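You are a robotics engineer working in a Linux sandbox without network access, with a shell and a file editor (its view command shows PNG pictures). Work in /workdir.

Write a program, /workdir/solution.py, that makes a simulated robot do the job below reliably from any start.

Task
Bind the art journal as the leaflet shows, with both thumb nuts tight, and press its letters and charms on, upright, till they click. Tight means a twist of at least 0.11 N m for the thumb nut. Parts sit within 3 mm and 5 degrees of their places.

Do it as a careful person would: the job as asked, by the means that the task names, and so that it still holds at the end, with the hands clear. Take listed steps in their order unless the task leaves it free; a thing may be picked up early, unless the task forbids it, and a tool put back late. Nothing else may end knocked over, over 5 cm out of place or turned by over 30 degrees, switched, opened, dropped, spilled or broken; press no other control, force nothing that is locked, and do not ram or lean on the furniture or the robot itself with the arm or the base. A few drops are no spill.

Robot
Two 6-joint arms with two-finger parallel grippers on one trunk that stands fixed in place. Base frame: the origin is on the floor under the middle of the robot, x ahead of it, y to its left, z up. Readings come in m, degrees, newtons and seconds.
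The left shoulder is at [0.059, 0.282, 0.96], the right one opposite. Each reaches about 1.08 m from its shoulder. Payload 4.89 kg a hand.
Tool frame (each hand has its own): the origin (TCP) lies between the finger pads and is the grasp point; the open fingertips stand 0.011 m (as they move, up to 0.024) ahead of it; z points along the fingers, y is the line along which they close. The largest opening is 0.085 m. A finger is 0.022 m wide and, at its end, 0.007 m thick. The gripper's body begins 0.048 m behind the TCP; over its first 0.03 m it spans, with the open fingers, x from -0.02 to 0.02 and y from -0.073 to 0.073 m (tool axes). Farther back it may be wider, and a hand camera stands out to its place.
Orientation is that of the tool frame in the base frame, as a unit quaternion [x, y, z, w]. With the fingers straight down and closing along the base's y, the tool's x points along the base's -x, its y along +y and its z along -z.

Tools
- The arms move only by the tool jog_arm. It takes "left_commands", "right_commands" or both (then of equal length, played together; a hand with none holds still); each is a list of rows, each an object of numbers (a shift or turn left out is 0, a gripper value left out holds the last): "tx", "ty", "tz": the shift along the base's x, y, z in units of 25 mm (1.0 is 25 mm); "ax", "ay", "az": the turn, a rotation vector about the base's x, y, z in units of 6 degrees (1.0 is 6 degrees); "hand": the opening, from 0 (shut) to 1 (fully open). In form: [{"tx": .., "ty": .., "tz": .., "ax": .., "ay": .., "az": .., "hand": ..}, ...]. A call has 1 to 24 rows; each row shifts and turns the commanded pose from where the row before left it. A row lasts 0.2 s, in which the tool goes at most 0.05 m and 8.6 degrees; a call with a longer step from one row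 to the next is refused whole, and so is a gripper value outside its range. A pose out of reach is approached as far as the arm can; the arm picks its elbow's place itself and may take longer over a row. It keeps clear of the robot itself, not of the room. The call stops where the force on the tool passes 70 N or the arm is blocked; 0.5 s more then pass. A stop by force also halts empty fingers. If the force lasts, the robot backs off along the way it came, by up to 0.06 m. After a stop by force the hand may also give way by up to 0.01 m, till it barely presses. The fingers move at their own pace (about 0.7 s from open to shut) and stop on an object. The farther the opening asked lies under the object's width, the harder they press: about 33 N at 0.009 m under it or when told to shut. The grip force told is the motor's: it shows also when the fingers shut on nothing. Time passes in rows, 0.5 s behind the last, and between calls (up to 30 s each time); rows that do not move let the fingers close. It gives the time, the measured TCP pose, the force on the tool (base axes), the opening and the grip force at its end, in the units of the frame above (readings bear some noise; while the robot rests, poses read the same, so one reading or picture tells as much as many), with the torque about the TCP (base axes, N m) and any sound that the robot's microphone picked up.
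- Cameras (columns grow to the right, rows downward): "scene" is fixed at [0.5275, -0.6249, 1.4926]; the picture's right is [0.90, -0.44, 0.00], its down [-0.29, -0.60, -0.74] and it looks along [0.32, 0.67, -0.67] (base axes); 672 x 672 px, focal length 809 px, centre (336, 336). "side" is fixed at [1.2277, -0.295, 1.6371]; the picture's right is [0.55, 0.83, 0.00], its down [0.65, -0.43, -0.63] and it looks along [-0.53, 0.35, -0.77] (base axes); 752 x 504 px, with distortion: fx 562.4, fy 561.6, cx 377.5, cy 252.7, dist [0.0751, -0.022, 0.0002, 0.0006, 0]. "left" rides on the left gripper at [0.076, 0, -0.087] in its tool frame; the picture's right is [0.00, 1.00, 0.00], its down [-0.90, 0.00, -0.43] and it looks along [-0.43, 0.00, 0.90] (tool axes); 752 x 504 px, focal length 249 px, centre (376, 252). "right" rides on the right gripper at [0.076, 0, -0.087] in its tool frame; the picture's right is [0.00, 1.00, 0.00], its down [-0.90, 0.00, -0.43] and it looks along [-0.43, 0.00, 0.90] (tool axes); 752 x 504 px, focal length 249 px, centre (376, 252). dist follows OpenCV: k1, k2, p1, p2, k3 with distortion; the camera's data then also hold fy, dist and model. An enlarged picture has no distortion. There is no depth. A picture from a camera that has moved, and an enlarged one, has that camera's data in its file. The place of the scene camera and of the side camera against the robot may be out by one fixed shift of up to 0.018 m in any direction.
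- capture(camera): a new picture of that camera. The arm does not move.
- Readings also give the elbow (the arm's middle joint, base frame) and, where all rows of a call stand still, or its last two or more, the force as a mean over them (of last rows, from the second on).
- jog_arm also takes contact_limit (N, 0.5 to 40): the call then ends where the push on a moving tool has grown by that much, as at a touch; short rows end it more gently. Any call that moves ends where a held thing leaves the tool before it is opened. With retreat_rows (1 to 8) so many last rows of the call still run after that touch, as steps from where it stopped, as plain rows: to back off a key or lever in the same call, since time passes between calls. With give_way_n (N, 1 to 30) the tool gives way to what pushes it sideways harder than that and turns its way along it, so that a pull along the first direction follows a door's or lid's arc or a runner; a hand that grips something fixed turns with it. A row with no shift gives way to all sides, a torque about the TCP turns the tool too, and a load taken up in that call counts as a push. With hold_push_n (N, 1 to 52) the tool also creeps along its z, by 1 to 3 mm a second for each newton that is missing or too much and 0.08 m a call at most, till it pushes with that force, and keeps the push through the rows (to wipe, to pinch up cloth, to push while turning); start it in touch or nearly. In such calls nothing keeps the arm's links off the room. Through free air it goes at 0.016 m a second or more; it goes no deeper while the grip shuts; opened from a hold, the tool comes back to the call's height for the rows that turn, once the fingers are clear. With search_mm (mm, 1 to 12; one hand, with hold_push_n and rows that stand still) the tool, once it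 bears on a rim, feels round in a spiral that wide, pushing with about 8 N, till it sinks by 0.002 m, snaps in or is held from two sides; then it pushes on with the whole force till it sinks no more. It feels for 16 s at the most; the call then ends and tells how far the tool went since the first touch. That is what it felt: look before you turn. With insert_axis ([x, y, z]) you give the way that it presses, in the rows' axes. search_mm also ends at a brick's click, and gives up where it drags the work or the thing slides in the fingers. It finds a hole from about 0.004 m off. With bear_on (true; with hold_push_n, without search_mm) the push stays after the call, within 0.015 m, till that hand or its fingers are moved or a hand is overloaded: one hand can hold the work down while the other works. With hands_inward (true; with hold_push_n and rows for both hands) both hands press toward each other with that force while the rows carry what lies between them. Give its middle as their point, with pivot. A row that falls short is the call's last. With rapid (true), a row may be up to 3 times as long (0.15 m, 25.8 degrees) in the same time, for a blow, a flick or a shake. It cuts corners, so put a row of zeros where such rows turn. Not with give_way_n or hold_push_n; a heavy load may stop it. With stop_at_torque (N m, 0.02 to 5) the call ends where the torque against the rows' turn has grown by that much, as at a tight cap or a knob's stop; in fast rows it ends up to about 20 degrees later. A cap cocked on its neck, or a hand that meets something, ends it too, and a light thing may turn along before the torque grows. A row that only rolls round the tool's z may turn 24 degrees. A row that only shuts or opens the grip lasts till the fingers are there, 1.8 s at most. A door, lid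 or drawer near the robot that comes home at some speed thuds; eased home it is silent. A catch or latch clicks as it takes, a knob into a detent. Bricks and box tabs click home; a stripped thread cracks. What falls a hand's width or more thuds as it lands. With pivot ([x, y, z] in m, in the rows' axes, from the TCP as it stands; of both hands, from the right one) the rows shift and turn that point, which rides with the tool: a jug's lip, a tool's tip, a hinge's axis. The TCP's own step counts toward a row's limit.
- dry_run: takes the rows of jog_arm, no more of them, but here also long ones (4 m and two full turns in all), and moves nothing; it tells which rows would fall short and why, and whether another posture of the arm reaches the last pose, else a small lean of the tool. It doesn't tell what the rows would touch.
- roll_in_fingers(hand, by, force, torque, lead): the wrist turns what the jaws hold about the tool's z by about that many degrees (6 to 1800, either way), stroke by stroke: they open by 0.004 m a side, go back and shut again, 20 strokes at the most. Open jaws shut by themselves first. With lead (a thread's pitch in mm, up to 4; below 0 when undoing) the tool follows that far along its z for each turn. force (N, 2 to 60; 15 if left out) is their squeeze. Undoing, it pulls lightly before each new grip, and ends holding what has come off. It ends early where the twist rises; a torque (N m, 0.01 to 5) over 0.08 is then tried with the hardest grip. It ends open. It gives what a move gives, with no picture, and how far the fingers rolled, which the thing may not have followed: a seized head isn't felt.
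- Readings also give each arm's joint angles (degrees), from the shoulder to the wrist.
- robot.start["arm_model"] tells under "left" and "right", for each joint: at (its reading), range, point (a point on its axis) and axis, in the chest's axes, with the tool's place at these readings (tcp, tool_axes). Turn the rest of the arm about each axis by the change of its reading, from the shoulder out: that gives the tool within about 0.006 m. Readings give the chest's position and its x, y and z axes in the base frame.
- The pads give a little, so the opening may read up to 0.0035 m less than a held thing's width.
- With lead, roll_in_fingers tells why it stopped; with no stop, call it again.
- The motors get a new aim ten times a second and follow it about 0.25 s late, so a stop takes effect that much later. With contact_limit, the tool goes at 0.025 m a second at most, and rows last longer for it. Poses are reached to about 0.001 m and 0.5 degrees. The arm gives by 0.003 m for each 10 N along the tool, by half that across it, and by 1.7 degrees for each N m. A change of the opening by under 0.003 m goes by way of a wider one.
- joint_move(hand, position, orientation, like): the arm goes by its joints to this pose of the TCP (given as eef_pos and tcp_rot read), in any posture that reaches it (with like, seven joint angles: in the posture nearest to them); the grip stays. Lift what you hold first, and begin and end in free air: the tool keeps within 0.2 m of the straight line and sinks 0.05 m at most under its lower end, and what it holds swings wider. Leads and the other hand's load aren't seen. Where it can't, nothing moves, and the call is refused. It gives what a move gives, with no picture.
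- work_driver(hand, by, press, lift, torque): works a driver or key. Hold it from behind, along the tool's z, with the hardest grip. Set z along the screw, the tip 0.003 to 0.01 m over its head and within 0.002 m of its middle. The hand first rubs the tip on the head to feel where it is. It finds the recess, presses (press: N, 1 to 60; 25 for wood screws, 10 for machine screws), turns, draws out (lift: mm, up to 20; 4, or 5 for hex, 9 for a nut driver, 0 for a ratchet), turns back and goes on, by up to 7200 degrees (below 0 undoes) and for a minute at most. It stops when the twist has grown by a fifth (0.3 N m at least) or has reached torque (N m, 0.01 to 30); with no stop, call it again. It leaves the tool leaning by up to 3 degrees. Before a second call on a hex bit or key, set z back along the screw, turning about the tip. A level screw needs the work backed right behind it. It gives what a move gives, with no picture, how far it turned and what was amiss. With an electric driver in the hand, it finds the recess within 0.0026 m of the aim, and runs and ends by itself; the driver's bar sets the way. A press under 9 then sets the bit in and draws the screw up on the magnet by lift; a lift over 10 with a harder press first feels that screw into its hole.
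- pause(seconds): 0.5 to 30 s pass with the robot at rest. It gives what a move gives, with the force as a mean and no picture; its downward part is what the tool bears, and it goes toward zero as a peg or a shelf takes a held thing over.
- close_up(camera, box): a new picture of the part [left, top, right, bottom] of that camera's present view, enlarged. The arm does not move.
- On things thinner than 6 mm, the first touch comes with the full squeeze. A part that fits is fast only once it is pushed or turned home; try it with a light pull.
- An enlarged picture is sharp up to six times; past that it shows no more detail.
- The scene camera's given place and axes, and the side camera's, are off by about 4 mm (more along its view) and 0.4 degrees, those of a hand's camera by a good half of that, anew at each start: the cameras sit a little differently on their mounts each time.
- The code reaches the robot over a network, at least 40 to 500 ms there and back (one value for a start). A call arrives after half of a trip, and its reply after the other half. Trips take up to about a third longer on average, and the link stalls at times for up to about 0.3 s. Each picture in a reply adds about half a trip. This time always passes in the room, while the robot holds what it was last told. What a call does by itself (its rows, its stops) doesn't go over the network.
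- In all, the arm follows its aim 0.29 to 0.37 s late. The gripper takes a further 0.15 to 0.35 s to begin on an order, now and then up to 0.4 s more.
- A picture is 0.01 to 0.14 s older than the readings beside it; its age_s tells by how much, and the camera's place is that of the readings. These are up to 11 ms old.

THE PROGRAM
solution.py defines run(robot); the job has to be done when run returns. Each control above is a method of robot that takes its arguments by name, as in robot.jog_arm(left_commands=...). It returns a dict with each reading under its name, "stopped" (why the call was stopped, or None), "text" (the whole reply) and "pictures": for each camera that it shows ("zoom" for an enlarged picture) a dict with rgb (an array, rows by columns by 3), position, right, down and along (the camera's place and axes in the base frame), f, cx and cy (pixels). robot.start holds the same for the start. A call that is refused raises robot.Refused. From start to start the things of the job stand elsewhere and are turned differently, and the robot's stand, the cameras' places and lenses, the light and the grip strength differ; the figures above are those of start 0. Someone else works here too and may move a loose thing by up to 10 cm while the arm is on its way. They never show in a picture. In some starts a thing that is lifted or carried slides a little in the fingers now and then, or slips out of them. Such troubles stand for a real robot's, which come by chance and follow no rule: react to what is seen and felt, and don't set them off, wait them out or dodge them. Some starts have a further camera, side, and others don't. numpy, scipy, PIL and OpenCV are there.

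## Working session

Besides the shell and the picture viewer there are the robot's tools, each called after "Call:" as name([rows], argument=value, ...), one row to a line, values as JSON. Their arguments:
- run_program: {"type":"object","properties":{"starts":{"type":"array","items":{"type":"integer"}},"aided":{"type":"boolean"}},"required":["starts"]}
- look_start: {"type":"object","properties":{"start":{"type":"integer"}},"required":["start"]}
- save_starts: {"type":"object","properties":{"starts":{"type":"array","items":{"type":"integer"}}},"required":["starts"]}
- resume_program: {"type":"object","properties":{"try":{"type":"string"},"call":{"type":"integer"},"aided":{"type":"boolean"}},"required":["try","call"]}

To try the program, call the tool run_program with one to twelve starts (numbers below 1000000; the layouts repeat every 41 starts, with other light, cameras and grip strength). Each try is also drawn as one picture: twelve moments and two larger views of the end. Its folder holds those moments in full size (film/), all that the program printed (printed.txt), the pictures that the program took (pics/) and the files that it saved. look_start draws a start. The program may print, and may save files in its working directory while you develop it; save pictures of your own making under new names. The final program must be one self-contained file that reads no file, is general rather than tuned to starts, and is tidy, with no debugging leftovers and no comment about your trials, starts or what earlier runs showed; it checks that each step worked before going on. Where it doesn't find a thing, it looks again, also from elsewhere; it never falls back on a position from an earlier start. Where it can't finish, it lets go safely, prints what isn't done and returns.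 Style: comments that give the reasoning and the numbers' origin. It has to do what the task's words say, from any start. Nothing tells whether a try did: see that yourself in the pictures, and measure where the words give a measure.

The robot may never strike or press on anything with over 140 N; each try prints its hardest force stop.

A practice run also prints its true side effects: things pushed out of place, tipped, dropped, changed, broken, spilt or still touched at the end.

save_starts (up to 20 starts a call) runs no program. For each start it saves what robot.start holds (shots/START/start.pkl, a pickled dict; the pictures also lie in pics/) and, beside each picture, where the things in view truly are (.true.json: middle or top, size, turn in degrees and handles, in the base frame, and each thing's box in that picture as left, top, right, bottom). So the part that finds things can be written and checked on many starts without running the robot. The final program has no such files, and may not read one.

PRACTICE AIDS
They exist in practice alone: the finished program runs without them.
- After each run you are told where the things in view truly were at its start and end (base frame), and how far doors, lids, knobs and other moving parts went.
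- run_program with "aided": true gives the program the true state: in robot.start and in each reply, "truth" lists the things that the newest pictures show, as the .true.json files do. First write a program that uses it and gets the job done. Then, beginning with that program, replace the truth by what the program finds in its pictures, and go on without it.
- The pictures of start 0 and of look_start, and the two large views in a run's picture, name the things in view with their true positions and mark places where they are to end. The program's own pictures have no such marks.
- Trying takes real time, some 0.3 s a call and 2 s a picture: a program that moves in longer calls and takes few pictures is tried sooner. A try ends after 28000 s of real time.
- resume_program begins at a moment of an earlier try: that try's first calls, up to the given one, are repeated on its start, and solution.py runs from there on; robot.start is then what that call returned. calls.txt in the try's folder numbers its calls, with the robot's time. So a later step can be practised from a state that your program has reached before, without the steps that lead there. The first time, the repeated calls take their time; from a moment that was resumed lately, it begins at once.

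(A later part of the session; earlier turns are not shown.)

```bash
cd /workdir; cat src/65_handling.py src/80_job.py
```

```text
# ======================================================================
# Picking up, setting down and dragging
# ======================================================================

def confirm(arm, bench, part):
    """The part as it shows to the hand that is about to take it. The hand has
    to go by feel if it sees too little, as of a sheet's edge, and also where
    it has doubted before and other views have since borne the pose out."""
    if part.kind in SHEETS:
        return part
    solids = bench.solids(part)
    scans = showing([Scan(arm.look(part.surroundings()), solids)], part.pose(part.kind.probes))
    if not scans:
        return part
    # One picture tells little of height and tilt, so those are kept.
    seen = measure(part.kind, part.pose, scans, solids, (3, 3, 0.01, 0.01, 0.01, 4), Pose(R=part.pose.R.T))
    if seen.support > 0.35 and seen.merit > 0.12 and np.linalg.norm(seen.pose.p - part.pose.p) < 4 * MM:
        return seen
    if any(np.linalg.norm(part.pose.p - point) < 2 * MM for point in bench.doubted):
        return part
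    bench.doubted.append(part.pose.p)
    raise Mishap(f"the {part.kind.name} is not where it was seen", part.pose.p)


def pick_up(bench, grasp):
    arm, part, tool = grasp.arm, grasp.part, grasp.tool
    park(arm.other, bench)
    # The grasp counts as failed till it has worked.
    bench.failed_grasps.append(tool)
    travel(arm, bench, tool.shifted(-APPROACH * tool.R[:, 2]), grasp.opening, rest=2)
    seen = confirm(arm, bench, part)
    tool, part.pose = seen.pose @ part.pose.inverse() @ tool, seen.pose
    # Whatever comes of it, the part will not stay as it lay.
    bench.loose.remove(part)
    arm.move(tool.shifted(-0.025 * tool.R[:, 2]), tool, step=0.01, limit=5)
    if (tool.p - arm.pose.p) @ tool.R[:, 2] > 2 * MM:
        back_off(arm)
        raise Mishap(f"the fingers do not get round the {part.kind.name}", part.pose.p)
    # The jaws centre the part; along them it stays where it lay.
    load = grasp.load.at(grasp.load.pose.shifted(arm.pose.local(tool.p) * (1, 0, 1)))
    arm.grip(0)
    if arm.opening < grasp.width - 3.5 * MM and not grasp.direct:
        # It lay askew and has swung round between the pads.
        side = load.pose.R[:, np.argmin(np.abs(part.kind.size - arm.opening))]
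        load.pose = Pose(load.pose.p, least_turn(side, EY * np.sign(side[1])) @ load.pose.R)
    # The pads give by up to 3.5 mm, and a nut's knurls stand 2.5 mm proud.
    gripped = arm.opening > 1.5 * MM and (abs(arm.opening - grasp.width) < 3.5 * MM or not grasp.direct)
    arm.load = load if gripped else None
    # A sheet that stands has to rise above the others in the rack.
    lifts = (0.03, 0.14) if part.kind in SHEETS and abs(part.pose.R[2, 2]) < 0.7 else (0.025,)
    if not gripped or not arm.move(arm.pose.shifted(lifts[0] * EZ), step=0.01, limit=12):
        arm.release(grasp.opening)
        back_off(arm)
        raise Mishap(f"the {part.kind.name} did not come up with the jaws", part.pose.p)
    bench.failed_grasps.pop()
    if lifts[1:]:
        arm.move(arm.pose.shifted((lifts[1] - lifts[0]) * EZ), step=0.025)


def back_off(arm, distance=APPROACH):
    arm.move(arm.pose.shifted(-distance * arm.pose.R[:, 2]), step=0.015)


def rise(arm, bench):
    """Goes straight up till the fingers and their load are over the posts."""
    spheres = arm.spheres()
    spheres = spheres[spheres[:, 2] > 0]
    lift = bench.at(0, 0, POST_TIP + 12)[2] - arm.pose(spheres[:, :3])[:, 2].min()
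    if lift > 0:
        arm.move(arm.pose.shifted(lift * EZ), step=0.02, limit=15 if arm.load else None)


def fingertips_on(part, point, axes):
    """The pose in which the shut hand, coming down over the point, touches the part."""
    tools = [Pose(point + EZ * up - axes[:, 2] * fingertip(0), axes) for up in np.arange(0, 0.03, 0.25 * MM)]
    return tools[np.argmax(clearance(hand_spheres(0), tools, part.boxes()) > 0)]


def free_places(bench, kind, yaw):
    """Poses for the part to lie flat in, each with a cost that is lower for
    more room round it, nearer the robot and on the mat."""
    places = [(x, y, 0) for x in range(-70, 41, 10) for y in range(-130, 390, 10)]
    places += [(x, y, TABLE_TOP) for x in range(-70, 41, 10) for y in range(450, 491, 10)]
    places = np.array(places, float)
    outline = np.c_[kind.skin[::len(kind.skin) // 40, :2], np.full(len(kind.skin[::len(kind.skin) // 40]), 3 * MM)]
    points = bench.frame(places[:, None] * MM + outline @ turn(EZ, yaw).T)
    obstacles = [solid for solid in bench.solids() if solid.name not in ("table", "mat")]
    room = np.min([solid.distance(points).min(1) for solid in obstacles], axis=0) / MM
    spans = bench.place_of(points)
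    fits = (room > 4) & (np.abs(spans[..., 0]).max(1) < MAT_SIZE[0] / 2 - 2) & (
        np.abs(spans[..., 1] - MAT_SIZE[1] / 2).min(1) > np.where(places[:, 2] < 0, 20, 5))
    costs = 2 * np.maximum(30 - room, 0) + 0.15 * np.abs(places[:, 0] + 30) + 15 * (places[:, 2] < 0)
    return [(cost, bench.level(x, y, z + kind.size[2] / MM / 2, yaw)) for cost, (x, y, z) in zip(costs[fits], places[fits])]


def set_down(arm, bench):
    """Lays the load in a free place, as nearly flat as the hand can lean."""
    load, solids = arm.load, bench.solids()
    opening = min(arm.opening + 10 * MM, FULL_OPENING)
    spheres, options = arm.spheres(arm.opening, opening), []
    for yaw in range(0, 360, 45):
        places = sorted(free_places(bench, load.kind, yaw), key=lambda place: place[0])
        for flip, most_lean in itertools.product((0, 180) if load.kind.plain else (0,), (45, 35, 22, 10)):
            axes = bench.frame.R @ turn(EZ, yaw) @ turn(EX, flip) @ load.pose.R.T
            lean = angle_between(axes[:, 2], -EZ)
            tilt = max(0, lean - most_lean)
            axes = turn(np.cross(axes[:, 2] + 0.01 * axes[:, 0], -EZ), tilt) @ axes
            # Either the part or the fingers come down on the ground first.
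            underside = -(load.spheres()[:, :3] @ axes[2]).min()
            lowest = (spheres[:, 3] - spheres[:, :3] @ axes[2]).max()
            cost = tilt + 0.3 * (lean - tilt) + 0.1 * abs(lean_and_yaw(axes)[1]) + 3 * (lowest - underside) / MM
            for more, place in places[:150:3]:
                point = place.p - (axes @ load.pose.p) * (1, 1, 0) + EZ * (lowest - load.kind.size[2] / 2)
                options.append((cost + more + 30 * np.linalg.norm(point - arm.pose.p), Pose(point, axes), place))
    for _, tool, place in sorted(options, key=lambda option: option[0]):
        ways = [tool.shifted(EZ * up - tool.R[:, 2] * back) for up, back in ((0.004, 0), (0.02, 0), (0.004, 0.02), (0, APPROACH))]
        if min(map(arm.slack, ways)) > 6 * MM and clearance(spheres, ways, solids).min() > 3 * MM:
            break
    else:
        raise Trouble(f"there is no room to set the {load.kind.name} down")
    travel(arm, bench, tool.shifted(0.02 * EZ))
    arm.move(tool.shifted(-3 * MM * EZ), step=0.005, limit=3)
    arm.release(opening)
    back_off(arm)
    bench.loose.append(load.at(place))
    return place.p


def drag(crew, bench, part):
    """Draws a part that the jaws cannot get round to a place where they can,
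    with the shut fingers pressing on it. Gives that place."""
    solids, body = bench.solids(part), part.spheres()
    touching = min(0, clearance(body, [Pose()], solids)[0]) - 0.7 * MM
    length = unit(part.pose.R[:, 0] * (1, 1, 0))
    # It must not near the table's edge by more than is safe.
    brink = min(bench.place_of(part.pose.p)[0] - 1, TABLE_FRONT + 12)
    ways = [unit(way * (1, 1, 0)) for axes in (bench.frame.R, turn(EZ, part.pose.yaw))
            for way in (axes @ turn(EZ, degrees) @ EX for degrees in range(0, 360, 45))]
    for distance, way in itertools.product((0.02, 0.035, 0.06, 0.1, 0.15, 0.22, 0.3, 0.38), ways):
        moved = part.at(part.pose.shifted(distance * way))
        shifts = [Pose(way * along) for along in np.arange(2 * MM, distance + MM, 4 * MM)]
        if (bench.place_of(moved.pose.p)[0] < brink or clearance(body, shifts, solids).min() < touching
                or not best_grasp(crew, bench, moved, without=[part], roomy=True)):
            continue
        # Drawn by its leading end, a long part follows straight.
        middle = part.pose.p + length * (length @ way) * max(0, part.kind.size[0] / 2 - 0.02)
        downhill = part.pose.R[:, 2] * (1, 1, 0)
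        middle = middle + unit(downhill) * min(6 * MM, 0.02 * np.linalg.norm(downhill))
        for lean, yaw, arm in itertools.product((0, 10, 20, 30), (0, 180), (crew.left, crew.right)):
            axes = turn(np.cross(EZ, unit(arm.shoulder - middle)), lean) @ hand_axes(part.pose.yaw + yaw)
            tool = fingertips_on(part, middle, axes)
            path = [tool.shifted(shift.p) for shift in [Pose()] + shifts]
            if min(map(arm.slack, path)) > 6 * MM and clearance(hand_spheres(0), path, solids).min() > 0:
                park(arm.other, bench)
                travel(arm, bench, tool.shifted(0.03 * EZ), opening=0, rest=2)
                seen = confirm(arm, bench, part)
                arm.move(tool.shifted(seen.pose.p - part.pose.p - 5 * MM * EZ), step=0.005, limit=4)
                arm.jog([{}] * 5, hold_push_n=6)
                # Slowly at first, so that the fingers follow as it slips off what it leans on.
                arm.jog(arm.rows_through([arm.pose.shifted(0.016 * way)], 0.0015), hold_push_n=6)
                arm.jog(arm.rows_through([arm.pose.shifted((distance - 0.012) * way)], 0.01), hold_push_n=6)
                arm.move(arm.pose.shifted(0.04 * EZ))
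                part.pose = moved.pose
                return moved.pose.p
    return None


def restage(crew, bench, grasp):
    """Moves a part to a free place, where it lies better."""
    pick_up(bench, grasp)
    look_round(crew, bench, set_down(grasp.arm, bench), 0.04 + grasp.part.kind.size.max() / 2.5)


def free_up(crew, bench, part):
    """Makes one move towards getting a grasp on a part that has none."""
    above = lying_on(bench, part)
    gaps = {other: clearance(part.spheres(), [Pose()], other.boxes())[0] for other in bench.loose
            if other is not part and other not in above and other.kind in SMALL_KINDS}
    near = sorted((other for other in gaps if gaps[other] < 0.025), key=gaps.get)[:3]
    in_the_way = above + [other for other in near if best_grasp(crew, bench, part, without=[other])]
    # First lift away what is in the way, else drag that or the part itself,
    # else make room for dragging.
    for movers, dragging in ((in_the_way, False), (above + [part] + in_the_way, True), (near, False), (near, True)):
        for other in movers:
            if dragging:
                point = drag(crew, bench, other)
                if point is not None:
                    return look_round(crew, bench, point)
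            elif other.kind in SMALL_KINDS and (other in above or not lying_on(bench, other)):
                grasp = best_grasp(crew, bench, other)
                if grasp:
                    return restage(crew, bench, grasp)
    # Perhaps it does not lie as it seemed to.
    bench.loose.remove(part)
    raise Mishap(f"there is no way to take hold of the {part.kind.name}", part.pose.p)


def move_aside(crew, bench, part):
    """Makes one move towards getting a part to a free place."""
    grasp = None if lying_on(bench, part) else best_grasp(crew, bench, part)
    if grasp:
        restage(crew, bench, grasp)
    else:
        free_up(crew, bench, part)


def clear_the_way(crew, bench):
    """Moves off what has fallen onto the journal and, before the first page,
    what the finished stack would shut in."""
    finished = Bench(bench.frame)
    finished.stack_top, finished.rack_unseen = POST_TIP, False
    finished.loose = [part for part in bench.loose if part.kind in SHEETS]
    over = bench.box((-75, 75), (-54, 54), (bench.stack_top, 200), "")

    def in_the_way(part):
        if over.distance(part.pose(part.kind.core)).min() < 0:
            return True
        return (not bench.fitted and clearance(part.spheres(), [Pose()], bench.jig())[0] < 0.025
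                and not best_grasp(crew, finished, part, roomy=True))

    for _ in range(8):
        part = next((part for part in bench.loose if part.kind in SMALL_KINDS and in_the_way(part)), None)
        if part is None:
            return
        move_aside(crew, bench, part)


def fetch(crew, bench, kind, seats):
    """Gets a part of the kind into a hand, held so that it can be put into
    one of the seats. Gives that hand's arm."""
    for _ in range(10):
        clear_the_way(crew, bench)
        look_for(crew, bench, kind)
        # The ones that lie flattest and were seen best are the likeliest to do.
        parts = sorted(bench.lying(kind), key=lambda part: part.pose.tilt - 30 * part.support)
        grasps = []
        for part in parts:
            if not lying_on(bench, part) and not any(grasp.direct and grasp.cost < 35 for grasp in grasps):
                grasps += filter(None, [best_grasp(crew, bench, part, seats)])
        if not grasps:
            free_up(crew, bench, parts[0])
            continue
        grasp = min(grasps, key=lambda grasp: grasp.cost)
        if not grasp.direct:
            restage(crew, bench, grasp)
            continue
        pick_up(bench, grasp)
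        return grasp.arm
    raise Trouble(f"the {kind.name} cannot be got into a hand the right way up")
# ======================================================================
# The job
# ======================================================================

def leaflet_steps():
    """The steps in the leaflet's order: a name, a function and its details."""
    for sheet, strip in zip(SHEETS, [STRIP] * len(PAGES) + [BAR]):
        yield f"the {sheet.name}", bind_sheet, sheet
        yield f"the {strip.name} on the {sheet.name}", lay_strip, strip
    yield "the near thumb nut", screw_nut, POSTS[0]
    yield "the far thumb nut", screw_nut, POSTS[1]
    # The second nut presses the stack down further, which may ease the first.
    yield "tightening the near thumb nut again", tighten, POSTS[0]
    yield "measuring the cover's studs", measure_cover
    for ornament in ORNAMENTS:
        yield f"the {ornament[0].name}", press_ornament, *ornament
    yield "the last check", inspect


def empty_hand(arm, bench):
    """Lays down what the hand holds and takes it up out of the work. Gives
    the place of what it laid down, if anything."""
    if arm.load:
        if arm.load.kind in SHEETS:
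            return lay_aside(arm, bench)
        rise(arm, bench)
        return set_down(arm, bench)
    if clearance(arm.spheres(), [arm.pose], bench.solids())[0] < 0.01:
        back_off(arm)
    return None


def recover(crew, bench, mishap):
    """Frees the hands and sees how things lie where the mishap was."""
    points = [empty_hand(arm, bench) for arm in (crew.left, crew.right)]
    points = [point for point in points if point is not None] or [mishap.point]
    for point in points:
        look_round(crew, bench, point, 0.14)


def persist(crew, bench, step, *details):
    """Does a step of the job, beginning it anew after each mishap."""
    mishap = None
    for _ in range(8):
        try:
            if mishap:
                recover(crew, bench, mishap)
            return step(crew, bench, *details)
        except Mishap as latest:
            print(f"Trying again: {latest}.")
            mishap = latest
    raise Trouble(str(mishap))


def clear_hands(crew, bench):
    for arm in (crew.left, crew.right):
        try:
            empty_hand(arm, bench)
            park(arm, bench)
        except (Trouble, Mishap) as trouble:
            print(f"The {arm.name} hand stays where it is: {trouble}.")


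def run(robot):
    crew, bench, to_do = Crew(robot), None, list(leaflet_steps())
    try:
        bench = survey(crew)
        while to_do:
            persist(crew, bench, *to_do[0][1:])
            to_do.pop(0)
        print("The journal is bound, and its letters and charms are on.")
    except (Trouble, Mishap) as trouble:
        print(f"Stopped: {trouble}. Not done: {', '.join(step[0] for step in to_do)}.")
    if bench:
        clear_hands(crew, bench)
```

```bash
cd /workdir; cat src/70_fitting.py
```

```text
# ======================================================================
# Putting a held part into its seat
# ======================================================================

def held(arm):
    """The load, with its pose in the base frame."""
    return arm.load.at(arm.pose @ arm.load.pose)


def from_the_side(arm):
    return arm.pose.R[2, 2] > -0.5


def measure_load(arm, bench, views):
    """Sees how the load sits in the fingers; it may have slid or turned
    between the pads. Gives how far (m) any of it is from where it was thought."""
    kind, before = arm.load.kind, held(arm)
    solids = bench.solids()
    scans = [Scan(view, solids) for view in views]
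    pads = arm.load.pose.inverse() @ Pose(EZ * 0.015)
    # The hand's own picture hardly tells a shift along its line of sight.
    leeway = (3, 0.4, 0.7, 0.4, 1.5, 0.4) if all(view.arm is arm for view in views) else (4, 1, 4, 1, 5, 1)
    part = measure(kind, before.pose, scans, solids, leeway, pads)
    starts = [before.pose @ pads @ Pose(np.array([x, 0, z]) * MM, turn(EY, degrees)) @ pads.inverse()
              for x, z, degrees in itertools.product((-5, 0, 5), (-4, 0, 4, 8), range(-20, 21, 4))]
    for pose in climb(kind, scans, starts, 3, 0.4, np.array([1, 0.1, 1, 0.1, 1, 0.1]), pads)[:2]:
        other = measure(kind, pose, scans, solids, (4, 0.6, 4, 0.6, 5, 0.6), pads)
        if other.rank > part.rank + 0.06:
            part = other
    if part.support < 0.3:
        raise Mishap(f"the {kind.name} does not show in the fingers", before.pose.p)
    arm.load = part.at(arm.pose.inverse() @ part.pose)
    return np.linalg.norm(part.pose(kind.probes) - before.pose(kind.probes), axis=1).max()


def watch_load(arm, bench, closely):
    """Measures the load with the camera that sees it best; closely, with both."""
    part, views = held(arm), []
    if closely or from_the_side(arm):
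        beside = part.pose.p + bench.frame.R @ [-0.1, -0.17 * arm.side, 0.13] * (1.3 if part.kind in SHEETS else 1)
        eye = bench.at(*ABOVE_JOURNAL) if from_the_side(arm) else beside
        views.append(view_from(arm.other, bench, part.surroundings(0.012), eye))
    if closely or not from_the_side(arm):
        views.append(arm.look(part.surroundings(0.012)))
    return measure_load(arm, bench, views)


def hover_over(arm, bench, mouth, depth, closely):
    """Holds the load over the pose mouth, and makes sure that, as it now sits
    in the fingers, the hand can lower it from there by depth."""
    travel(arm, bench, mouth.shifted(6 * MM * EZ) @ arm.load.pose.inverse(), rest=2)
    if watch_load(arm, bench, closely) > 3 * MM and not closely and not from_the_side(arm):
        watch_load(arm, bench, True)
    tool = mouth.shifted(-depth * EZ) @ arm.load.pose.inverse()
    if arm.slack(tool) < 2 * MM or clearance(hand_spheres(round(arm.opening / MM)), [tool], bench.solids())[0] < 0:
        raise Mishap(f"the {arm.load.kind.name} has slid too far in the fingers", mouth.p)


def align(arm, pose, about, within):
    """Brings the load to the pose. The arm's aim turns in half degrees, so
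    straight moves then centre the point that matters."""
    arm.move(pose @ arm.load.pose.inverse(), step=0.02, rest=2)
    for _ in range(2):
        miss = (pose(about) - held(arm).pose(about)) * (1, 1, 0)
        if np.abs(miss).max() > within:
            arm.move(arm.pose.shifted(miss), rest=2)


def sunk(arm, mouth, about=np.zeros(3)):
    """How far the load is below the pose."""
    return (mouth(about) - held(arm).pose(about))[2]


def thread_on(arm, bench, mouth, depth, about=np.zeros(3)):
    """Lowers the load, by depth, onto the two posts, which it meets in the
    pose mouth. Their tips catch it from about a millimetre off. Where it
    stands on them instead, it looks again and then tries to each side."""
    sides = [(0, 0)] * 3 + [(1, 0), (-1, 0), (0, 1), (0, -1), (0, 0), (1, 1), (-1, -1), (1, -1), (-1, 1), (2, 0), (-2, 0)]
    for attempt, side in enumerate(sides):
        if side == (0, 0):
            hover_over(arm, bench, mouth, depth, closely=attempt > 1)
        align(arm, mouth.shifted(np.r_[side, 3] * MM), about, 0.62 * MM)
        arm.move(arm.pose.shifted(-(depth + 3 * MM) * EZ), step=0.003, limit=3.5)
        if sunk(arm, mouth, about) > min(0.55 * depth, 4 * MM):
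            return
        arm.move(arm.pose.shifted(EZ * (sunk(arm, mouth, about) + 6 * MM)), rest=1)
    raise Mishap(f"the {arm.load.kind.name} does not go onto the posts", mouth.p)


def feel_on(arm, bench, mouth, depth, force, is_on):
    """Lowers the load onto a post or a stud, which it meets in the pose
    mouth, and feels round for the hole till is_on says that it is on."""
    for attempt in range(4):
        hover_over(arm, bench, mouth, depth, closely=attempt > 0)
        align(arm, mouth.shifted(3 * MM * EZ), np.zeros(3), 0.8 * MM)
        arm.move(arm.pose.shifted(-(depth + 5 * MM) * EZ), step=0.003, limit=3)
        if not is_on():
            arm.jog([{}] * 2, hold_push_n=force, search_mm=3.5, insert_axis=[0, 0, -1])
        if not is_on() and sunk(arm, mouth) > depth / 2:
            arm.jog([{}] * 6, hold_push_n=1.7 * force)
        # What does not come off with a light pull is fast, heard or not.
        if is_on() or not arm.move(arm.pose.shifted(EZ * (sunk(arm, mouth) + 6 * MM)), step=0.003, limit=6):
            return
    raise Mishap(f"the {arm.load.kind.name} does not go on", mouth.p)


def lower(arm, bench, opening, tool):
    """Goes down from the pose as far as the opened fingers will have room."""
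    drops = np.arange(0, 60) * MM
    room = clearance(hand_spheres(round(opening / MM)), [tool.shifted(-drop * EZ) for drop in drops],
                     [solid for solid in bench.solids() if solid.name != "post"])
    arm.move(tool.shifted(-drops[max(0, np.argmax(np.r_[room, 0] < 2 * MM) - 1)] * EZ), step=0.005, limit=5)


def pat(arm, bench, part, force=8):
    """Presses on a part's middle with the shut fingertips. Gives how much
    higher (m) it lies than its pose says."""
    top = part.pose([0, 0, part.kind.size[2] / 2])
    yaw = round(arm.unwound(arm.pose)[1] / 180) * 180 if part.kind.long else 0
    for lean in (0, 6, 12, 18, 24, 30):
        touch = fingertips_on(part, top, turn(np.cross(EZ, unit(arm.shoulder - top)), lean) @ hand_axes(yaw))
        if arm.slack(touch.shifted(0.02 * EZ)) > 3 * MM:
            break
    travel(arm, bench, touch.shifted(0.012 * EZ), opening=0, rest=3)
    arm.move(touch.shifted(-4 * MM * EZ), step=0.005, limit=force)
    proud = (arm.pose.p - touch.p)[2]
    rise(arm, bench)
    return proud


def fell_into(bench, seated, height):
    """Whether a part like this one has by itself come to lie in its seat, or
    up to height over it. It then no longer counts as loose."""
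    kind = seated.kind
    for part in bench.lying(kind):
        *aside, up = seated.pose.local(part.pose.p)
        askew = 0 if kind is NUT else wrapped(part.pose.yaw - seated.pose.yaw, 180 if kind.plain else 360)
        if np.abs(aside).max() < 3 * MM and -3 * MM < up < height and part.pose.tilt < 10 and abs(askew) < 4:
            bench.loose.remove(part)
            return True
    return False


# ======================================================================
# Pages, cover, strips and bar
# ======================================================================

SPINE = np.array([0, POSTS[0][1], 0]) * MM
ABOVE_JOURNAL = (5, 35, 310)


def lay_aside(arm, bench):
    """Lays the held sheet on the stack, clear of the posts and jutting out at
    the front, where it can be gripped afresh. Gives that place."""
    kind = arm.load.kind
    place = bench.level(-32 * from_the_side(arm), -18, bench.stack_top + 8 + kind.size[2] / MM / 2)
    rise(arm, bench)
    travel(arm, bench, place.shifted(0.015 * EZ) @ arm.load.pose.inverse())
    arm.move(arm.pose.shifted(-0.025 * EZ), step=0.005, limit=3)
    arm.release(min(arm.opening + 12 * MM, FULL_OPENING))
    back_off(arm)
    return place.p


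def bind_sheet(crew, bench, kind):
    """Threads a page or the cover onto the posts."""
    half = kind.size[2] / MM / 2
    top = bench.stack_top + (0 if kind is PAGES[0] else STRIP.size[2] / MM) + 2 * half
    sheet = Part(kind, bench.level(0, 0, top - half))
    if not fell_into(bench, sheet, 6 * MM):
        arm = fetch(crew, bench, kind, [sheet.pose])
        thread_on(arm, bench, bench.level(0, 0, POST_TIP + half), 5 * MM, SPINE)
        # With its spine dipped it goes farther down the posts before the lower
        # finger meets the stack. It slides down the rest when it is let go.
        hinge = Pose(held(arm).pose(SPINE), bench.frame.R)
        opening = min(arm.opening + 8 * MM, FULL_OPENING)
        lower(arm, bench, opening, hinge @ Pose(R=turn(EX, -6 * from_the_side(arm))) @ hinge.inverse() @ arm.pose)
        arm.release(opening)
        back_off(arm)
        if not from_the_side(arm) or arm is crew.left:
            park(arm, bench)
        view, solids = view_from(crew.left, bench, sheet.surroundings(0.012), bench.at(*ABOVE_JOURNAL)), bench.solids()
        seen = measure(kind, sheet.pose, [Scan(view, solids)], solids, (2, 2, 4, 3, 1, 1))
        if seen.support < 0.45 or seen.merit < 0.1 or np.abs((seen.pose(SPINE) - sheet.pose(SPINE))[:2]).max() > 2.5 * MM:
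            raise Mishap(f"the {kind.name} is not on the posts", sheet.pose.p)
    bench.fitted.append(sheet)
    bench.stack_top, bench.on_top = top, sheet.boxes()[1:]


def lay_strip(crew, bench, kind):
    """Threads a spacer strip or the spine bar onto the posts and pats it down."""
    half = kind.size[2] / MM / 2
    strip = Part(kind, bench.level(0, POSTS[0][1], bench.stack_top + half))
    arm = crew.left
    if not fell_into(bench, strip, 6 * MM):
        seats = [bench.level(0, POSTS[0][1], POST_TIP - 8 + half, yaw) for yaw in (0, 180)]
        arm = fetch(crew, bench, kind, seats)
        opening = arm.opening + 6 * MM
        seat = serves(arm, bench, arm.load, arm.opening, seats) or seats[0]
        thread_on(arm, bench, seat.shifted(8 * MM * EZ), 7 * MM)
        lower(arm, bench, opening, arm.pose)
        if watch_load(arm, bench, False) > 5 * MM:
            raise Mishap(f"the {kind.name} stands on a post", seat.p)
        arm.release(opening)
        arm.move(arm.pose.shifted(0.02 * EZ))
    # The height at which it bears also tells that the sheet under it lies flat.
    if abs(pat(arm, bench, strip)) > 2 * MM and abs(pat(arm, bench, strip, 20)) > 2 * MM:
        raise Mishap(f"the {kind.name} does not lie flat on the stack", strip.pose.p)
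    bench.fitted.append(strip)
    bench.on_top += strip.boxes()


# ======================================================================
# Thumb nuts
# ======================================================================

NUT_SINKS = 3.0         # mm that a nut drops over a post's tip before its thread bears
FREE_RUN = 1750         # degrees that it is sure to run from there: it has 4.3 mm to go, 0.8 mm a turn
TIGHT = 0.2             # N m; the task asks for 0.11, and a reading may be 0.05 out
NUT_OPENING = 0.027


def seated_nut(bench, post):
    """Tightening presses the stack together by about a millimetre."""
    return Part(NUT, bench.level(*post, bench.stack_top + (BAR.size[2] + NUT.size[2] / 2) / MM - 1))


def swing(tool, axis, degrees, step):
    """Rows that turn the hand about the upright line through a point, and
    the pose in which they end."""
    count = max(1, math.ceil(abs(degrees) / step))
    places = [axis + turn(EZ, degrees * k / count) @ (tool.p - axis) for k in range(count + 1)]
    rows = [dict(zip(("tx", "ty", "tz", "az"), np.r_[(b - a) / ROW_SHIFT, degrees / count / ROW_TURN].tolist()))
            for a, b in zip(places, places[1:])]
    return rows, Pose(places[-1], turn(EZ, degrees) @ tool.R)


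class Strokes:
    """The strokes with which a hand turns a nut on its post, from the yaw
    first to the yaw last. Where the post is too far off for an upright hand,
    the hand leans and goes round on a cone."""

    def __init__(self, arm, bench, post):
        self.arm = arm
        # Fingertips that rubbed on the bar would feel like a tight nut.
        self.tip = bench.at(*post, bench.stack_top + BAR.size[2] / MM + 3.5)
        solids = [solid for solid in bench.solids() if np.linalg.norm((solid.pose.p - self.tip)[:2]) > 5 * MM]
        yaws = arm.unwound(Pose(self.tip, DOWN))[1] + np.arange(200, -201, -5)
        for self.lean, least in ((0, 150), (5, 170), (8, 150), (12, 130), (16, 110), (20, 90), (24, 70), (28, 40)):
            tools = [self.pose(yaw) for yaw in yaws]
            free = clearance(hand_spheres(round(NUT_OPENING / MM)), tools, solids) > 1.5 * MM
            free &= [arm.slack(tool) > 3 * MM and abs(arm.unwound(tool)[1] - yaw) < 5 for tool, yaw in zip(tools, yaws)]
            run = max((list(run) for ok, run in itertools.groupby(yaws, dict(zip(yaws, free)).get) if ok), key=len, default=[0])
            if run[0] - run[-1] >= least:
                # The last degrees are kept for trying the nut's twist.
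                self.first, self.last = run[0], run[-1] + 5
                return
        raise Trouble("a thumb nut is out of reach")

    @property
    def yaw(self):
        return self.arm.unwound(self.arm.pose)[1]

    @property
    def fast(self):
        return MOST_TURN if self.lean else MOST_ROLL

    def pose(self, yaw):
        """The tool on the nut, the fingertips' lower corner at the height of tip."""
        axes, raised = hand_axes(yaw, self.lean), PAD_HALF_WIDTH * math.sin(math.radians(self.lean))
        return Pose(self.tip + EZ * raised - axes[:, 2] * fingertip(NUT.size[0]), axes)

    def regrip(self, yaw):
        """Lets go, swings to the yaw and grips anew."""
        rows, end = swing(self.arm.pose, self.tip, yaw - self.yaw, self.fast)
        rows += self.arm.rows_through([self.pose(yaw)], 0.02, end)
        self.arm.jog([{"hand": NUT_OPENING / FULL_OPENING}] + rows + [{}, {"hand": 0}], give_way_n=30)
        if abs(self.arm.opening - NUT.size[0]) > 4 * MM:
            self.leave()
            raise Mishap("the thumb nut is not on its post", self.tip)

    def turn_to(self, yaw, step):
        """Tells whether the nut ran free. A light push follows the thread."""
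        return self.arm.jog(swing(self.arm.pose, self.tip, yaw - self.yaw, step)[0], hold_push_n=2, stop_at_torque=TIGHT)

    def resists(self):
        """Winds the wrist up by degrees; tells whether the nut holds the twist."""
        for _ in range(5):
            self.arm.jog(swing(self.arm.pose, self.tip, -1.5, MOST_TURN)[0] + [{}, {}], give_way_n=30)
            if abs(self.arm.reading("wrist_torque")[2]) > TIGHT:
                return True
        return False

    def leave(self):
        self.arm.grip(NUT_OPENING)
        self.arm.move(self.arm.pose.shifted(0.03 * EZ))


def tighten(crew, bench, post, free_run=0):
    """Turns a nut down till it holds the twist; slowly after its free run."""
    arm = crew.left
    strokes = Strokes(arm, bench, post)
    start = strokes.pose(np.clip(strokes.yaw, strokes.last, strokes.first))
    park(crew.right, bench)
    if np.linalg.norm(arm.pose.p - start.p) > 0.02:
        travel(arm, bench, start.shifted(0.025 * EZ), NUT_OPENING, rest=2)
    arm.move(start, step=0.01, limit=6)
    turned = 0
    while turned < 1.7 * FREE_RUN:
        strokes.regrip(strokes.first)
        if turned >= free_run and strokes.resists():
            return strokes.leave()
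        slow = turned + strokes.first - strokes.last > free_run
        ran = strokes.turn_to(strokes.last, MOST_TURN if slow else strokes.fast)
        turned += max(strokes.first - strokes.yaw, 30)
        if not ran and strokes.resists():
            return strokes.leave()
    strokes.leave()
    raise Mishap("the thumb nut does not get tight", strokes.tip)


def screw_nut(crew, bench, post):
    """Sets a thumb nut on the post and screws it down."""
    nut, free_run = seated_nut(bench, post), 0
    if not fell_into(bench, nut, 7 * MM):
        seats = [bench.level(*post, POST_TIP + NUT.size[2] / MM / 2, yaw) for yaw in range(0, 360, 15)]
        arm = fetch(crew, bench, NUT, seats)
        mouth = serves(arm, bench, arm.load, arm.opening, seats) or seats[0]
        feel_on(arm, bench, mouth, NUT_SINKS * MM, 8, lambda: sunk(arm, mouth) > 0.7 * NUT_SINKS * MM)
        # A short turn under a light push starts it straight in its thread.
        turns = [swing(arm.pose, nut.pose.p, degrees, MOST_TURN) for degrees in (-40, -25, -10)]
        arm.jog(next((rows for rows, end in turns if arm.slack(end) > 2 * MM), [{}]), hold_push_n=3)
        arm.release(NUT_OPENING)
        free_run = FREE_RUN
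    tighten(crew, bench, post, free_run)
    if pat(crew.left, bench, nut) > 2.2 * MM:
        raise Trouble("a thumb nut jams before it is down on the bar")
    bench.fitted.append(nut)
    bench.on_top += nut.boxes()


# ======================================================================
# Letters and charms
# ======================================================================

def journal_views(crew, bench):
    park(crew.right, bench)
    points = Part(COVER, bench.level(0, 0, bench.stack_top)).surroundings(0.015)
    return [view_from(crew.left, bench, points, bench.at(*eye)) for eye in ((-20, 60, 290), (-120, -60, 260))]


def fitted_cover(bench):
    return next(part for part in bench.fitted if part.kind is COVER)


def measure_cover(crew, bench):
    """Finds the cover's true pose; its holes leave it some play on the posts."""
    cover = fitted_cover(bench)
    solids = [solid for solid in bench.solids() if solid.name not in (COVER.name, "stack")]
    fit = fit_edges(COVER.edges, cover.pose, journal_views(crew, bench), (2, 1.3, 0.9, 0.7), (1, 1, 0.3, 0.3, 0.3, 1), solids)
    if fit.support > 0.4:
        cover.pose = fit.pose


def press_ornament(crew, bench, kind, x, y):
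    """Presses a letter or a charm onto its stud till it clicks."""
    ornament = Part(kind, fitted_cover(bench).pose @ Pose([x * MM, y * MM, (COVER.size[2] + kind.size[2]) / 2]))
    if fell_into(bench, ornament, 3 * MM):
        if pat(crew.left, bench, ornament, 18) > 1.5 * MM:
            raise Mishap(f"the {kind.name} does not go home", ornament.pose.p)
    else:
        arm = fetch(crew, bench, kind, [ornament.pose])
        clicks = crew.clicks
        feel_on(arm, bench, ornament.pose.shifted(4 * MM * EZ), 4 * MM, 12, lambda: crew.clicks > clicks)
        arm.release(arm.opening + 5 * MM)
        back_off(arm, 0.03)
    bench.fitted.append(ornament)
    bench.on_top += ornament.boxes()


def inspect(crew, bench):
    """A last look that every letter and charm sits upright in its place."""
    views = journal_views(crew, bench)
    for part in bench.fitted[-len(ORNAMENTS):]:
        solids = [solid for solid in bench.solids() if np.linalg.norm(solid.pose.p - part.pose.p) > 5 * MM]
        seen = measure(part.kind, part.pose, [Scan(view, solids) for view in views], solids)
        off = np.abs(seen.pose.offset_from(part.pose))
        if seen.merit < 0.15 or off[:3].max() > 3 * MM or off[5] > math.radians(5):
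            raise Trouble(f"the {part.kind.name} does not show in its place")
```

```bash
cd /workdir; cat src/40_bench.py src/55_survey.py; cat exp/full.py; cat exp/spy.py 2>/dev/null || ls exp tools
```

```text
# ======================================================================
# The bench: the mat with its jig, rack and rails, and the leaflet
# ======================================================================
# All sizes are in mm, measured in calibrated pictures. The bench frame has
# its origin on the mat under the journal's middle; x points to the journal's
# head and y to its spine.

PAGE_SIZE = np.array([150, 108])
POSTS = np.array([(-40, 44), (40, 44)])
POST_TIP = 83.5
BACK_COVER_TOP = 34.0
TABLE_TOP = -9.0
TABLE_FRONT = -126.0
MAT_SIZE = np.array([208, 820])
SLOTS = -159.0 - 45 * np.arange(6)
LEAFLET_FOOT, LEAFLET_LEAN = 114.5, 16.0

JIG_EDGES = Edges().prism(rectangle(*PAGE_SIZE), 30, BACK_COVER_TOP, 4, creases=False)
JIG_EDGES.prism(rectangle(160, 118), 0, 30, 6, creases=False)
for post in POSTS:
    JIG_EDGES.prism(ellipse(5, 5, 16) + post, 38, 72, 1.5, creases=False)


class Bench:
    """Where the bench stands, and the solids that stand on it now."""

    def __init__(self, frame):
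        self.frame = frame
        self.stack_top = BACK_COVER_TOP     # the face of the last sheet bound
        self.on_top = []                    # boxes of what lies on that face
        self.loose = []                     # parts in known places, yet to be fitted
        self.fitted = []
        self.failed_grasps = []             # tool poses
        self.doubted = []                   # places where a hand did not see its part
        self.rack_unseen = True

    def at(self, x, y, z):
        return self.frame(np.array([x, y, z]) * MM)

    def place_of(self, point):
        return self.frame.local(point) / MM

    def box(self, x, y, z, name):
        """A box from its three ranges."""
        ranges = np.array([x, y, z], float) * MM
        return Box(self.frame @ Pose(ranges.mean(1)), ranges[:, 1] - ranges[:, 0], name)

    def ground(self):
        return [self.box((TABLE_FRONT, 600), (-450, 1000), (-45, TABLE_TOP), "table"),
                self.box(*np.outer(MAT_SIZE / 2, (-1, 1)), (-20, 0), "mat")]

    def jig(self):
        return [self.box((-80, 80), (-59, 59), (0, 30), "jig"),
                self.box((-75, 75), (-54, 54), (30, self.stack_top), "stack")] + [
            self.box((x - 2.5, x + 2.5), (y - 2.5, y + 2.5), (30, POST_TIP), "post") for x, y in POSTS] + self.on_top

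    def fixtures(self):
        lean = turn(EY, LEAFLET_LEAN)
        leaflet = self.frame @ Pose(np.array([LEAFLET_FOOT, -35, TABLE_TOP]) * MM, lean) @ Pose([0.03, 0, 0.145])
        solids = [Box(leaflet, [0.06, 0.425, 0.30], "leaflet")]
        solids += [self.box((-100, 100), (y - 4, y + 4), (0, 8), "rail") for y in (265, 385)]
        solids += [self.box((x - 4, x + 4), (92, 120), (0, 8), "rest") for x in (-60, 60)]
        solids += [self.box((-62, 62), (y - 7, y + 9), (0, 24), "slot") for y in SLOTS]
        if self.rack_unseen:
            solids += [self.box((-75, 75), (y - 3, y + 6), (0, 108), "sheet") for y in SLOTS]
        return solids + self.jig()

    def solids(self, *without):
        return self.ground() + self.fixtures() + [box for part in self.loose if part not in without for box in part.boxes()]

    def lying(self, kind):
        return [part for part in self.loose if part.kind is kind]

    def missing(self, kind):
        """How many parts of the kind are in no known place."""
        return kind.count - sum(part.kind is kind for part in self.loose + self.fitted)

    def level(self, x, y, z, yaw=0):
        """A level pose at this place."""
        return Pose(self.at(x, y, z), self.frame.R @ turn(EZ, yaw))

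    def spots(self):
        """Points at which a part's middle may be: just over some surface."""
        ranges = np.arange(TABLE_FRONT, 220, 5), np.arange(-450, 600, 5), np.arange(-6, 96, 6)
        spots = self.frame(np.stack(np.meshgrid(*ranges), -1).reshape(-1, 3) * MM)
        gaps = {solid: solid.distance(spots) for solid in self.ground() + self.fixtures()}
        bearing = [gaps[solid] for solid in gaps if solid.name in ("table", "mat", "stack")]
        return spots[(np.min(list(gaps.values()), axis=0) > MM) & (np.min(bearing, axis=0) < 22 * MM)]


def spot_jig(view):
    """Finds the black back cover in its light wooden frame. Gives the bench
    frame, to within a centimetre or two, or None."""
    pixel = 2.5
    # Patches (x, y, length, width) that must be dark, and that must be light.
    dark = [(x, y, 40, 30) for x in (-48, 0, 48) for y in (-32, 0)] + [(0, 32, 130, 30)]
    light = [(x, y, 5, 50) for x in (-78, 78) for y in (-25, 25)]
    light += [(x, y, 70, 5) for x in (-35, 35) for y in (-57, 57)]
    shown = np.stack(np.meshgrid(*(np.arange(0, n, 4) for n in view.rgb.shape[1::-1])), axis=-1)
    fingers = np.isfinite(hands_met_at(view, view.rays(shown))).astype(np.uint8)
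    fingers = cv2.dilate(cv2.resize(fingers, view.rgb.shape[1::-1]), np.ones((25, 25)))
    best = (0.15, None)
    for height, yaw in itertools.product(np.arange(0.72, view.pose.p[2] - 0.22, 0.02), range(-24, 25, 6)):
        plane = Pose([view.pose.p[0] + 0.3, view.pose.p[1], height], turn(EZ, yaw))
        image, points = plan_view(view, plane, (-0.3, 0.35), (-0.4, 0.4), pixel * MM)
        pixels = view.project(points)
        level = np.log(image[..., 0].astype(np.float32) + 20)
        level[~view.holds(pixels) | (sample(fingers, pixels) > 0)] = np.log(np.median(view.rgb) + 20)

        def means(image, patches):
            blurred = {size: cv2.blur(image, (round(size[1] / pixel), round(size[0] / pixel)))
                       for size in {patch[2:] for patch in patches}}
            return [np.roll(blurred[patch[2:]], (-round(patch[0] / pixel), -round(patch[1] / pixel)), (0, 1))
                    for patch in patches]

        match = np.min(means(cv2.dilate(level, None), light), axis=0) - np.max(means(level, dark), axis=0)
        spot = np.unravel_index(np.argmax(match), match.shape)
        if match[spot] > best[0]:
            best = match[spot], Pose(points[spot] - EZ * BACK_COVER_TOP * MM, plane.R)
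    return best[1]


def fit_jig(frame, views):
    """The bench frame, from the jig's outline and its posts."""
    leeway = (30, 30, 30, 0.01, 0.01, 10)
    frame = fit_edges(JIG_EDGES, frame, views, (16, 12, 8, 6, 4, 3), leeway).pose
    # The block hides its own far edges; it is taken smaller to spare the near ones.
    core = Bench(frame).box((-77, 77), (-56, 56), (0, 27), "jig")
    return fit_edges(JIG_EDGES, frame, views, (2, 1.5, 1, 0.7, 0.7), leeway, [core])
# ======================================================================
# Taking stock of the bench
# ======================================================================

def calibration_views(arm, bench):
    """Pictures of the leaflet's print and the jig. The turns between them
    show the mount's sideways error, the tilts its error along the view."""
    target, views = bench.at(70, 0, 45), []
    for yaw, pitch, distance in ((0, 10, 0.32), (-65, 5, 0.3), (-30, 45, 0.3), (-10, 20, 0.24), (45, 15, 0.3), (-15, -10, 0.3)):
        for extra in range(0, 40, 4):
            axes = hand_axes(yaw * arm.side, pitch + extra)
            eye = target - distance * axes @ unit([-0.45, 0, 0.89]) - extra * 1.5 * MM * bench.frame.R[:, 0]
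            tool = Pose(eye - axes @ CAMERA.p, axes)
            if arm.slack(tool) > 0.015 and clearance(hand_spheres(85), [tool], bench.solids())[0] > 0.025:
                travel(arm, bench, tool, opening=FULL_OPENING)
                views.append(arm.look(ball(target, 0.48 * distance)))
                break
    return views


def find_bench(crew):
    """Finds the jig and measures it, to a millimetre or two for now. Gives
    the bench and the pictures of it."""
    arm, other = crew.left, crew.right
    other.move(Pose([0.48, -0.45, max(other.pose.p[2], 1.1)], DOWN))
    for x, y, pitch in ((0.6, 0.08, 25), (0.6, 0.25, 30), (0.6, -0.05, 30), (0.7, 0.1, 15), (0.48, 0.1, 25)):
        arm.move(Pose([x, y, 1.13], hand_axes(0, pitch)), opening=FULL_OPENING, rest=1)
        first = arm.look(ball(arm.pose([0.03, 0, 0.3]), 0.19))
        frame = spot_jig(first)
        if frame is None:
            continue
        views = calibration_views(arm, Bench(frame))
        if calibrate(views):
            # One picture tells least about how far off the jig is.
            sight = unit(frame.p - first.pose.p)
            fit = max((fit_jig(frame.shifted(sight * farther * MM), views) for farther in range(-36, 49, 12)),
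                      key=lambda fit: fit.support)
            if fit.support > 0.5:
                return Bench(fit.pose), views
    raise Trouble("the jig was not found")


def view_of_patch(arm, bench, x, y, eye, z=(0,), **options):
    """A picture of the part of the bench within these ranges."""
    points = np.array([bench.at(*corner) for corner in itertools.product(x, y, z)])
    return view_from(arm, bench, points, bench.at(*eye), **options)


def bench_views(crew, bench, aside=0):
    """Overlapping pictures of the bench left of the rack, by turns from the
    front and from above, and two that look in behind the jig."""
    park(crew.right, bench)
    views = [view_of_patch(crew.left, bench, (78, 125), (-75, 75), (70, y, 230)) for y in (150, -120)]
    for x, y in ((-20, -100), (-120, 20), (0, 130), (-120, 240), (0, 350), (-120, 460)):
        views.append(view_of_patch(crew.left, bench, (-145, 170), (y + aside - 130, y + aside + 130),
                                   (x, y + aside, 290), yaws=range(-30, 31, 15)))
    return views


def rack_views(crew, bench):
    """Pictures of the sheets' faces and of their backs."""
    park(crew.left, bench)
    return [view_of_patch(crew.right, bench, (-110, 100), (-430, -120), (-190, y, 280), (0, 110), yaws=range(-30, 31, 15))
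            for y in (-140, -400)]


def views_round(crew, bench, point, radius):
    """Pictures of a spot from three sides."""
    arm = crew.left if bench.place_of(point)[1] > -150 else crew.right
    park(arm.other, bench)
    return [view_from(arm, bench, ball(point, radius), point + bench.frame.R @ np.array(way) * (0.11 + radius))
            for way in ((-0.6, 0.35, 0.9), (0, 0.05, 1.1), (-0.3, -0.5, 0.95))]


def slot_pose(bench, y):
    """A sheet stands on its spine and faces the jig, leaning back a little."""
    return Pose(bench.at(0, y - 1.7, 54), bench.frame.R @ turn(EX, -91))


def read_rack(bench, views):
    """Tells by their colours which sheet stands in which slot."""
    bench.rack_unseen = False
    standing = [Part(PAGES[0], slot_pose(bench, y)) for y in SLOTS]
    merits, measured = np.zeros((len(SLOTS), len(SHEETS))), {}
    for slot, here in enumerate(standing):
        solids = bench.solids() + [part.boxes()[0] for part in standing if part is not here]
        scans = [Scan(view, solids) for view in views]
        for number, kind in enumerate(SHEETS):
            merits[slot, number] = merit(kind, scans, here.pose.p[None], here.pose.R[None])[0]
        measured[slot] = scans, solids
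    for slot, number in zip(*linear_sum_assignment(-merits)):
        bench.loose.append(measure(SHEETS[number], standing[slot].pose, *measured[slot], (3, 1, 2, 2, 1, 1)))


def search_sheet(kind, views, bench):
    """Finds a sheet that is out of its slot, however it lies. Gives a list."""
    solids = bench.solids()
    scans = [Scan(view, solids) for view in views]
    ranges = np.arange(-130, 131, 10), np.arange(-440, 300, 10), np.arange(5, 140, 10)
    spots = likely_places(kind, scans, bench.frame(np.stack(np.meshgrid(*ranges), -1).reshape(-1, 3) * MM))
    for _ in range(3):
        if not len(spots):
            break
        near = np.linalg.norm(spots - spots[0], axis=1) < 0.1
        middles = spots[near][:300].mean(0) + 0.02 * np.array(list(itertools.product((-1, 0, 1), repeat=3)))
        good = showing(scans, middles) or scans[:4]
        part = settle(kind, good, climb(kind, good, best_starts(kind, good, middles), 20, 4), solids)
        if part.support > 0.5 and part.merit > 0.2:
            return [part]
        spots = spots[~near]
    return []


def take_stock(bench, views):
    """Brings the list of loose parts up to date with the pictures."""
    for kind in filter(bench.missing, SHEETS):
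        bench.loose += search_sheet(kind, views, bench)
    known = [part for part in bench.loose if part.kind in SMALL_KINDS]
    solids = bench.solids(*known)
    scans = [Scan(view, solids) for view in views]
    for part in sorted(known, key=lambda part: SMALL_KINDS.index(part.kind)):
        near = showing(scans, part.pose(part.kind.probes), share=0.75)
        if len(near) > 1:
            bench.loose.remove(part)
            part = levelled(measure(part.kind, part.pose, near, bench.solids()), near, bench.solids())
            if not part.plain_to_see:
                continue
            bench.loose.append(part)
        for scan in scans:
            scan.cover(part)
    # Other things of like colours lie behind the mat, so that comes last. A
    # part on its side may show none of its telling colours.
    spots = bench.spots()
    behind = bench.place_of(spots)[:, 0] > 140
    for ranking, where in ((likely_places, ~behind), (odd_places, ~behind), (likely_places, behind)):
        for kind in SMALL_KINDS:
            search(kind, scans, ranking, spots[where], bench)


def look_round(crew, bench, point, radius=0.11):
    # A sheet that has fallen may lie as high as the tops of those in the rack.
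    height, radius = (0.06, 0.15) if any(map(bench.missing, SHEETS)) else (0.01, radius)
    take_stock(bench, views_round(crew, bench, np.r_[point[:2], bench.frame.p[2] + height], radius))


def survey(crew):
    """Calibrates both cameras and finds the bench and the parts on it."""
    bench, of_jig = find_bench(crew)
    of_bench = bench_views(crew, bench)
    park(crew.left, bench)
    of_jig += calibration_views(crew.right, bench)
    of_rack = rack_views(crew, bench)
    if not calibrate(of_jig + of_bench + of_rack):
        raise Trouble("the hand cameras could not be calibrated")
    bench.frame = fit_jig(bench.frame, of_jig + of_bench[:5]).pose
    read_rack(bench, of_rack)
    take_stock(bench, of_bench)
    if any(map(bench.missing, SMALL_KINDS)):
        take_stock(bench, bench_views(crew, bench, aside=60))
    for part in [part for part in bench.loose if part.kind in SMALL_KINDS and part.support < 0.68]:
        look_round(crew, bench, part.pose.p, 0.04 + part.kind.size.max() / 2.5)
    return bench


def look_for(crew, bench, kind):
    """Searches the whole bench till a part of the kind is found."""
    for aside in (0, -50, 60, 120):
        if bench.lying(kind):
            return
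        take_stock(bench, bench_views(crew, bench, aside))
        if not bench.lying(kind):
            take_stock(bench, rack_views(crew, bench))
    if not bench.lying(kind):
        raise Trouble(f"no {kind.name} can be found")
import spy
def run(robot): spy.spied(robot)
exp:
full.py
geo.py
nut.py
old_pages.py
r1.py
stack.py
survey.py

tools:
__pycache__
ba.py
ba2.py
ba3.py
build.py
dbg.py
dry.py
ed.py
ev.py
ev2.py
fake.py
lv.py
mont.py
mv.py
plan.py
res.py
show.py
spy.py
truth.py
```

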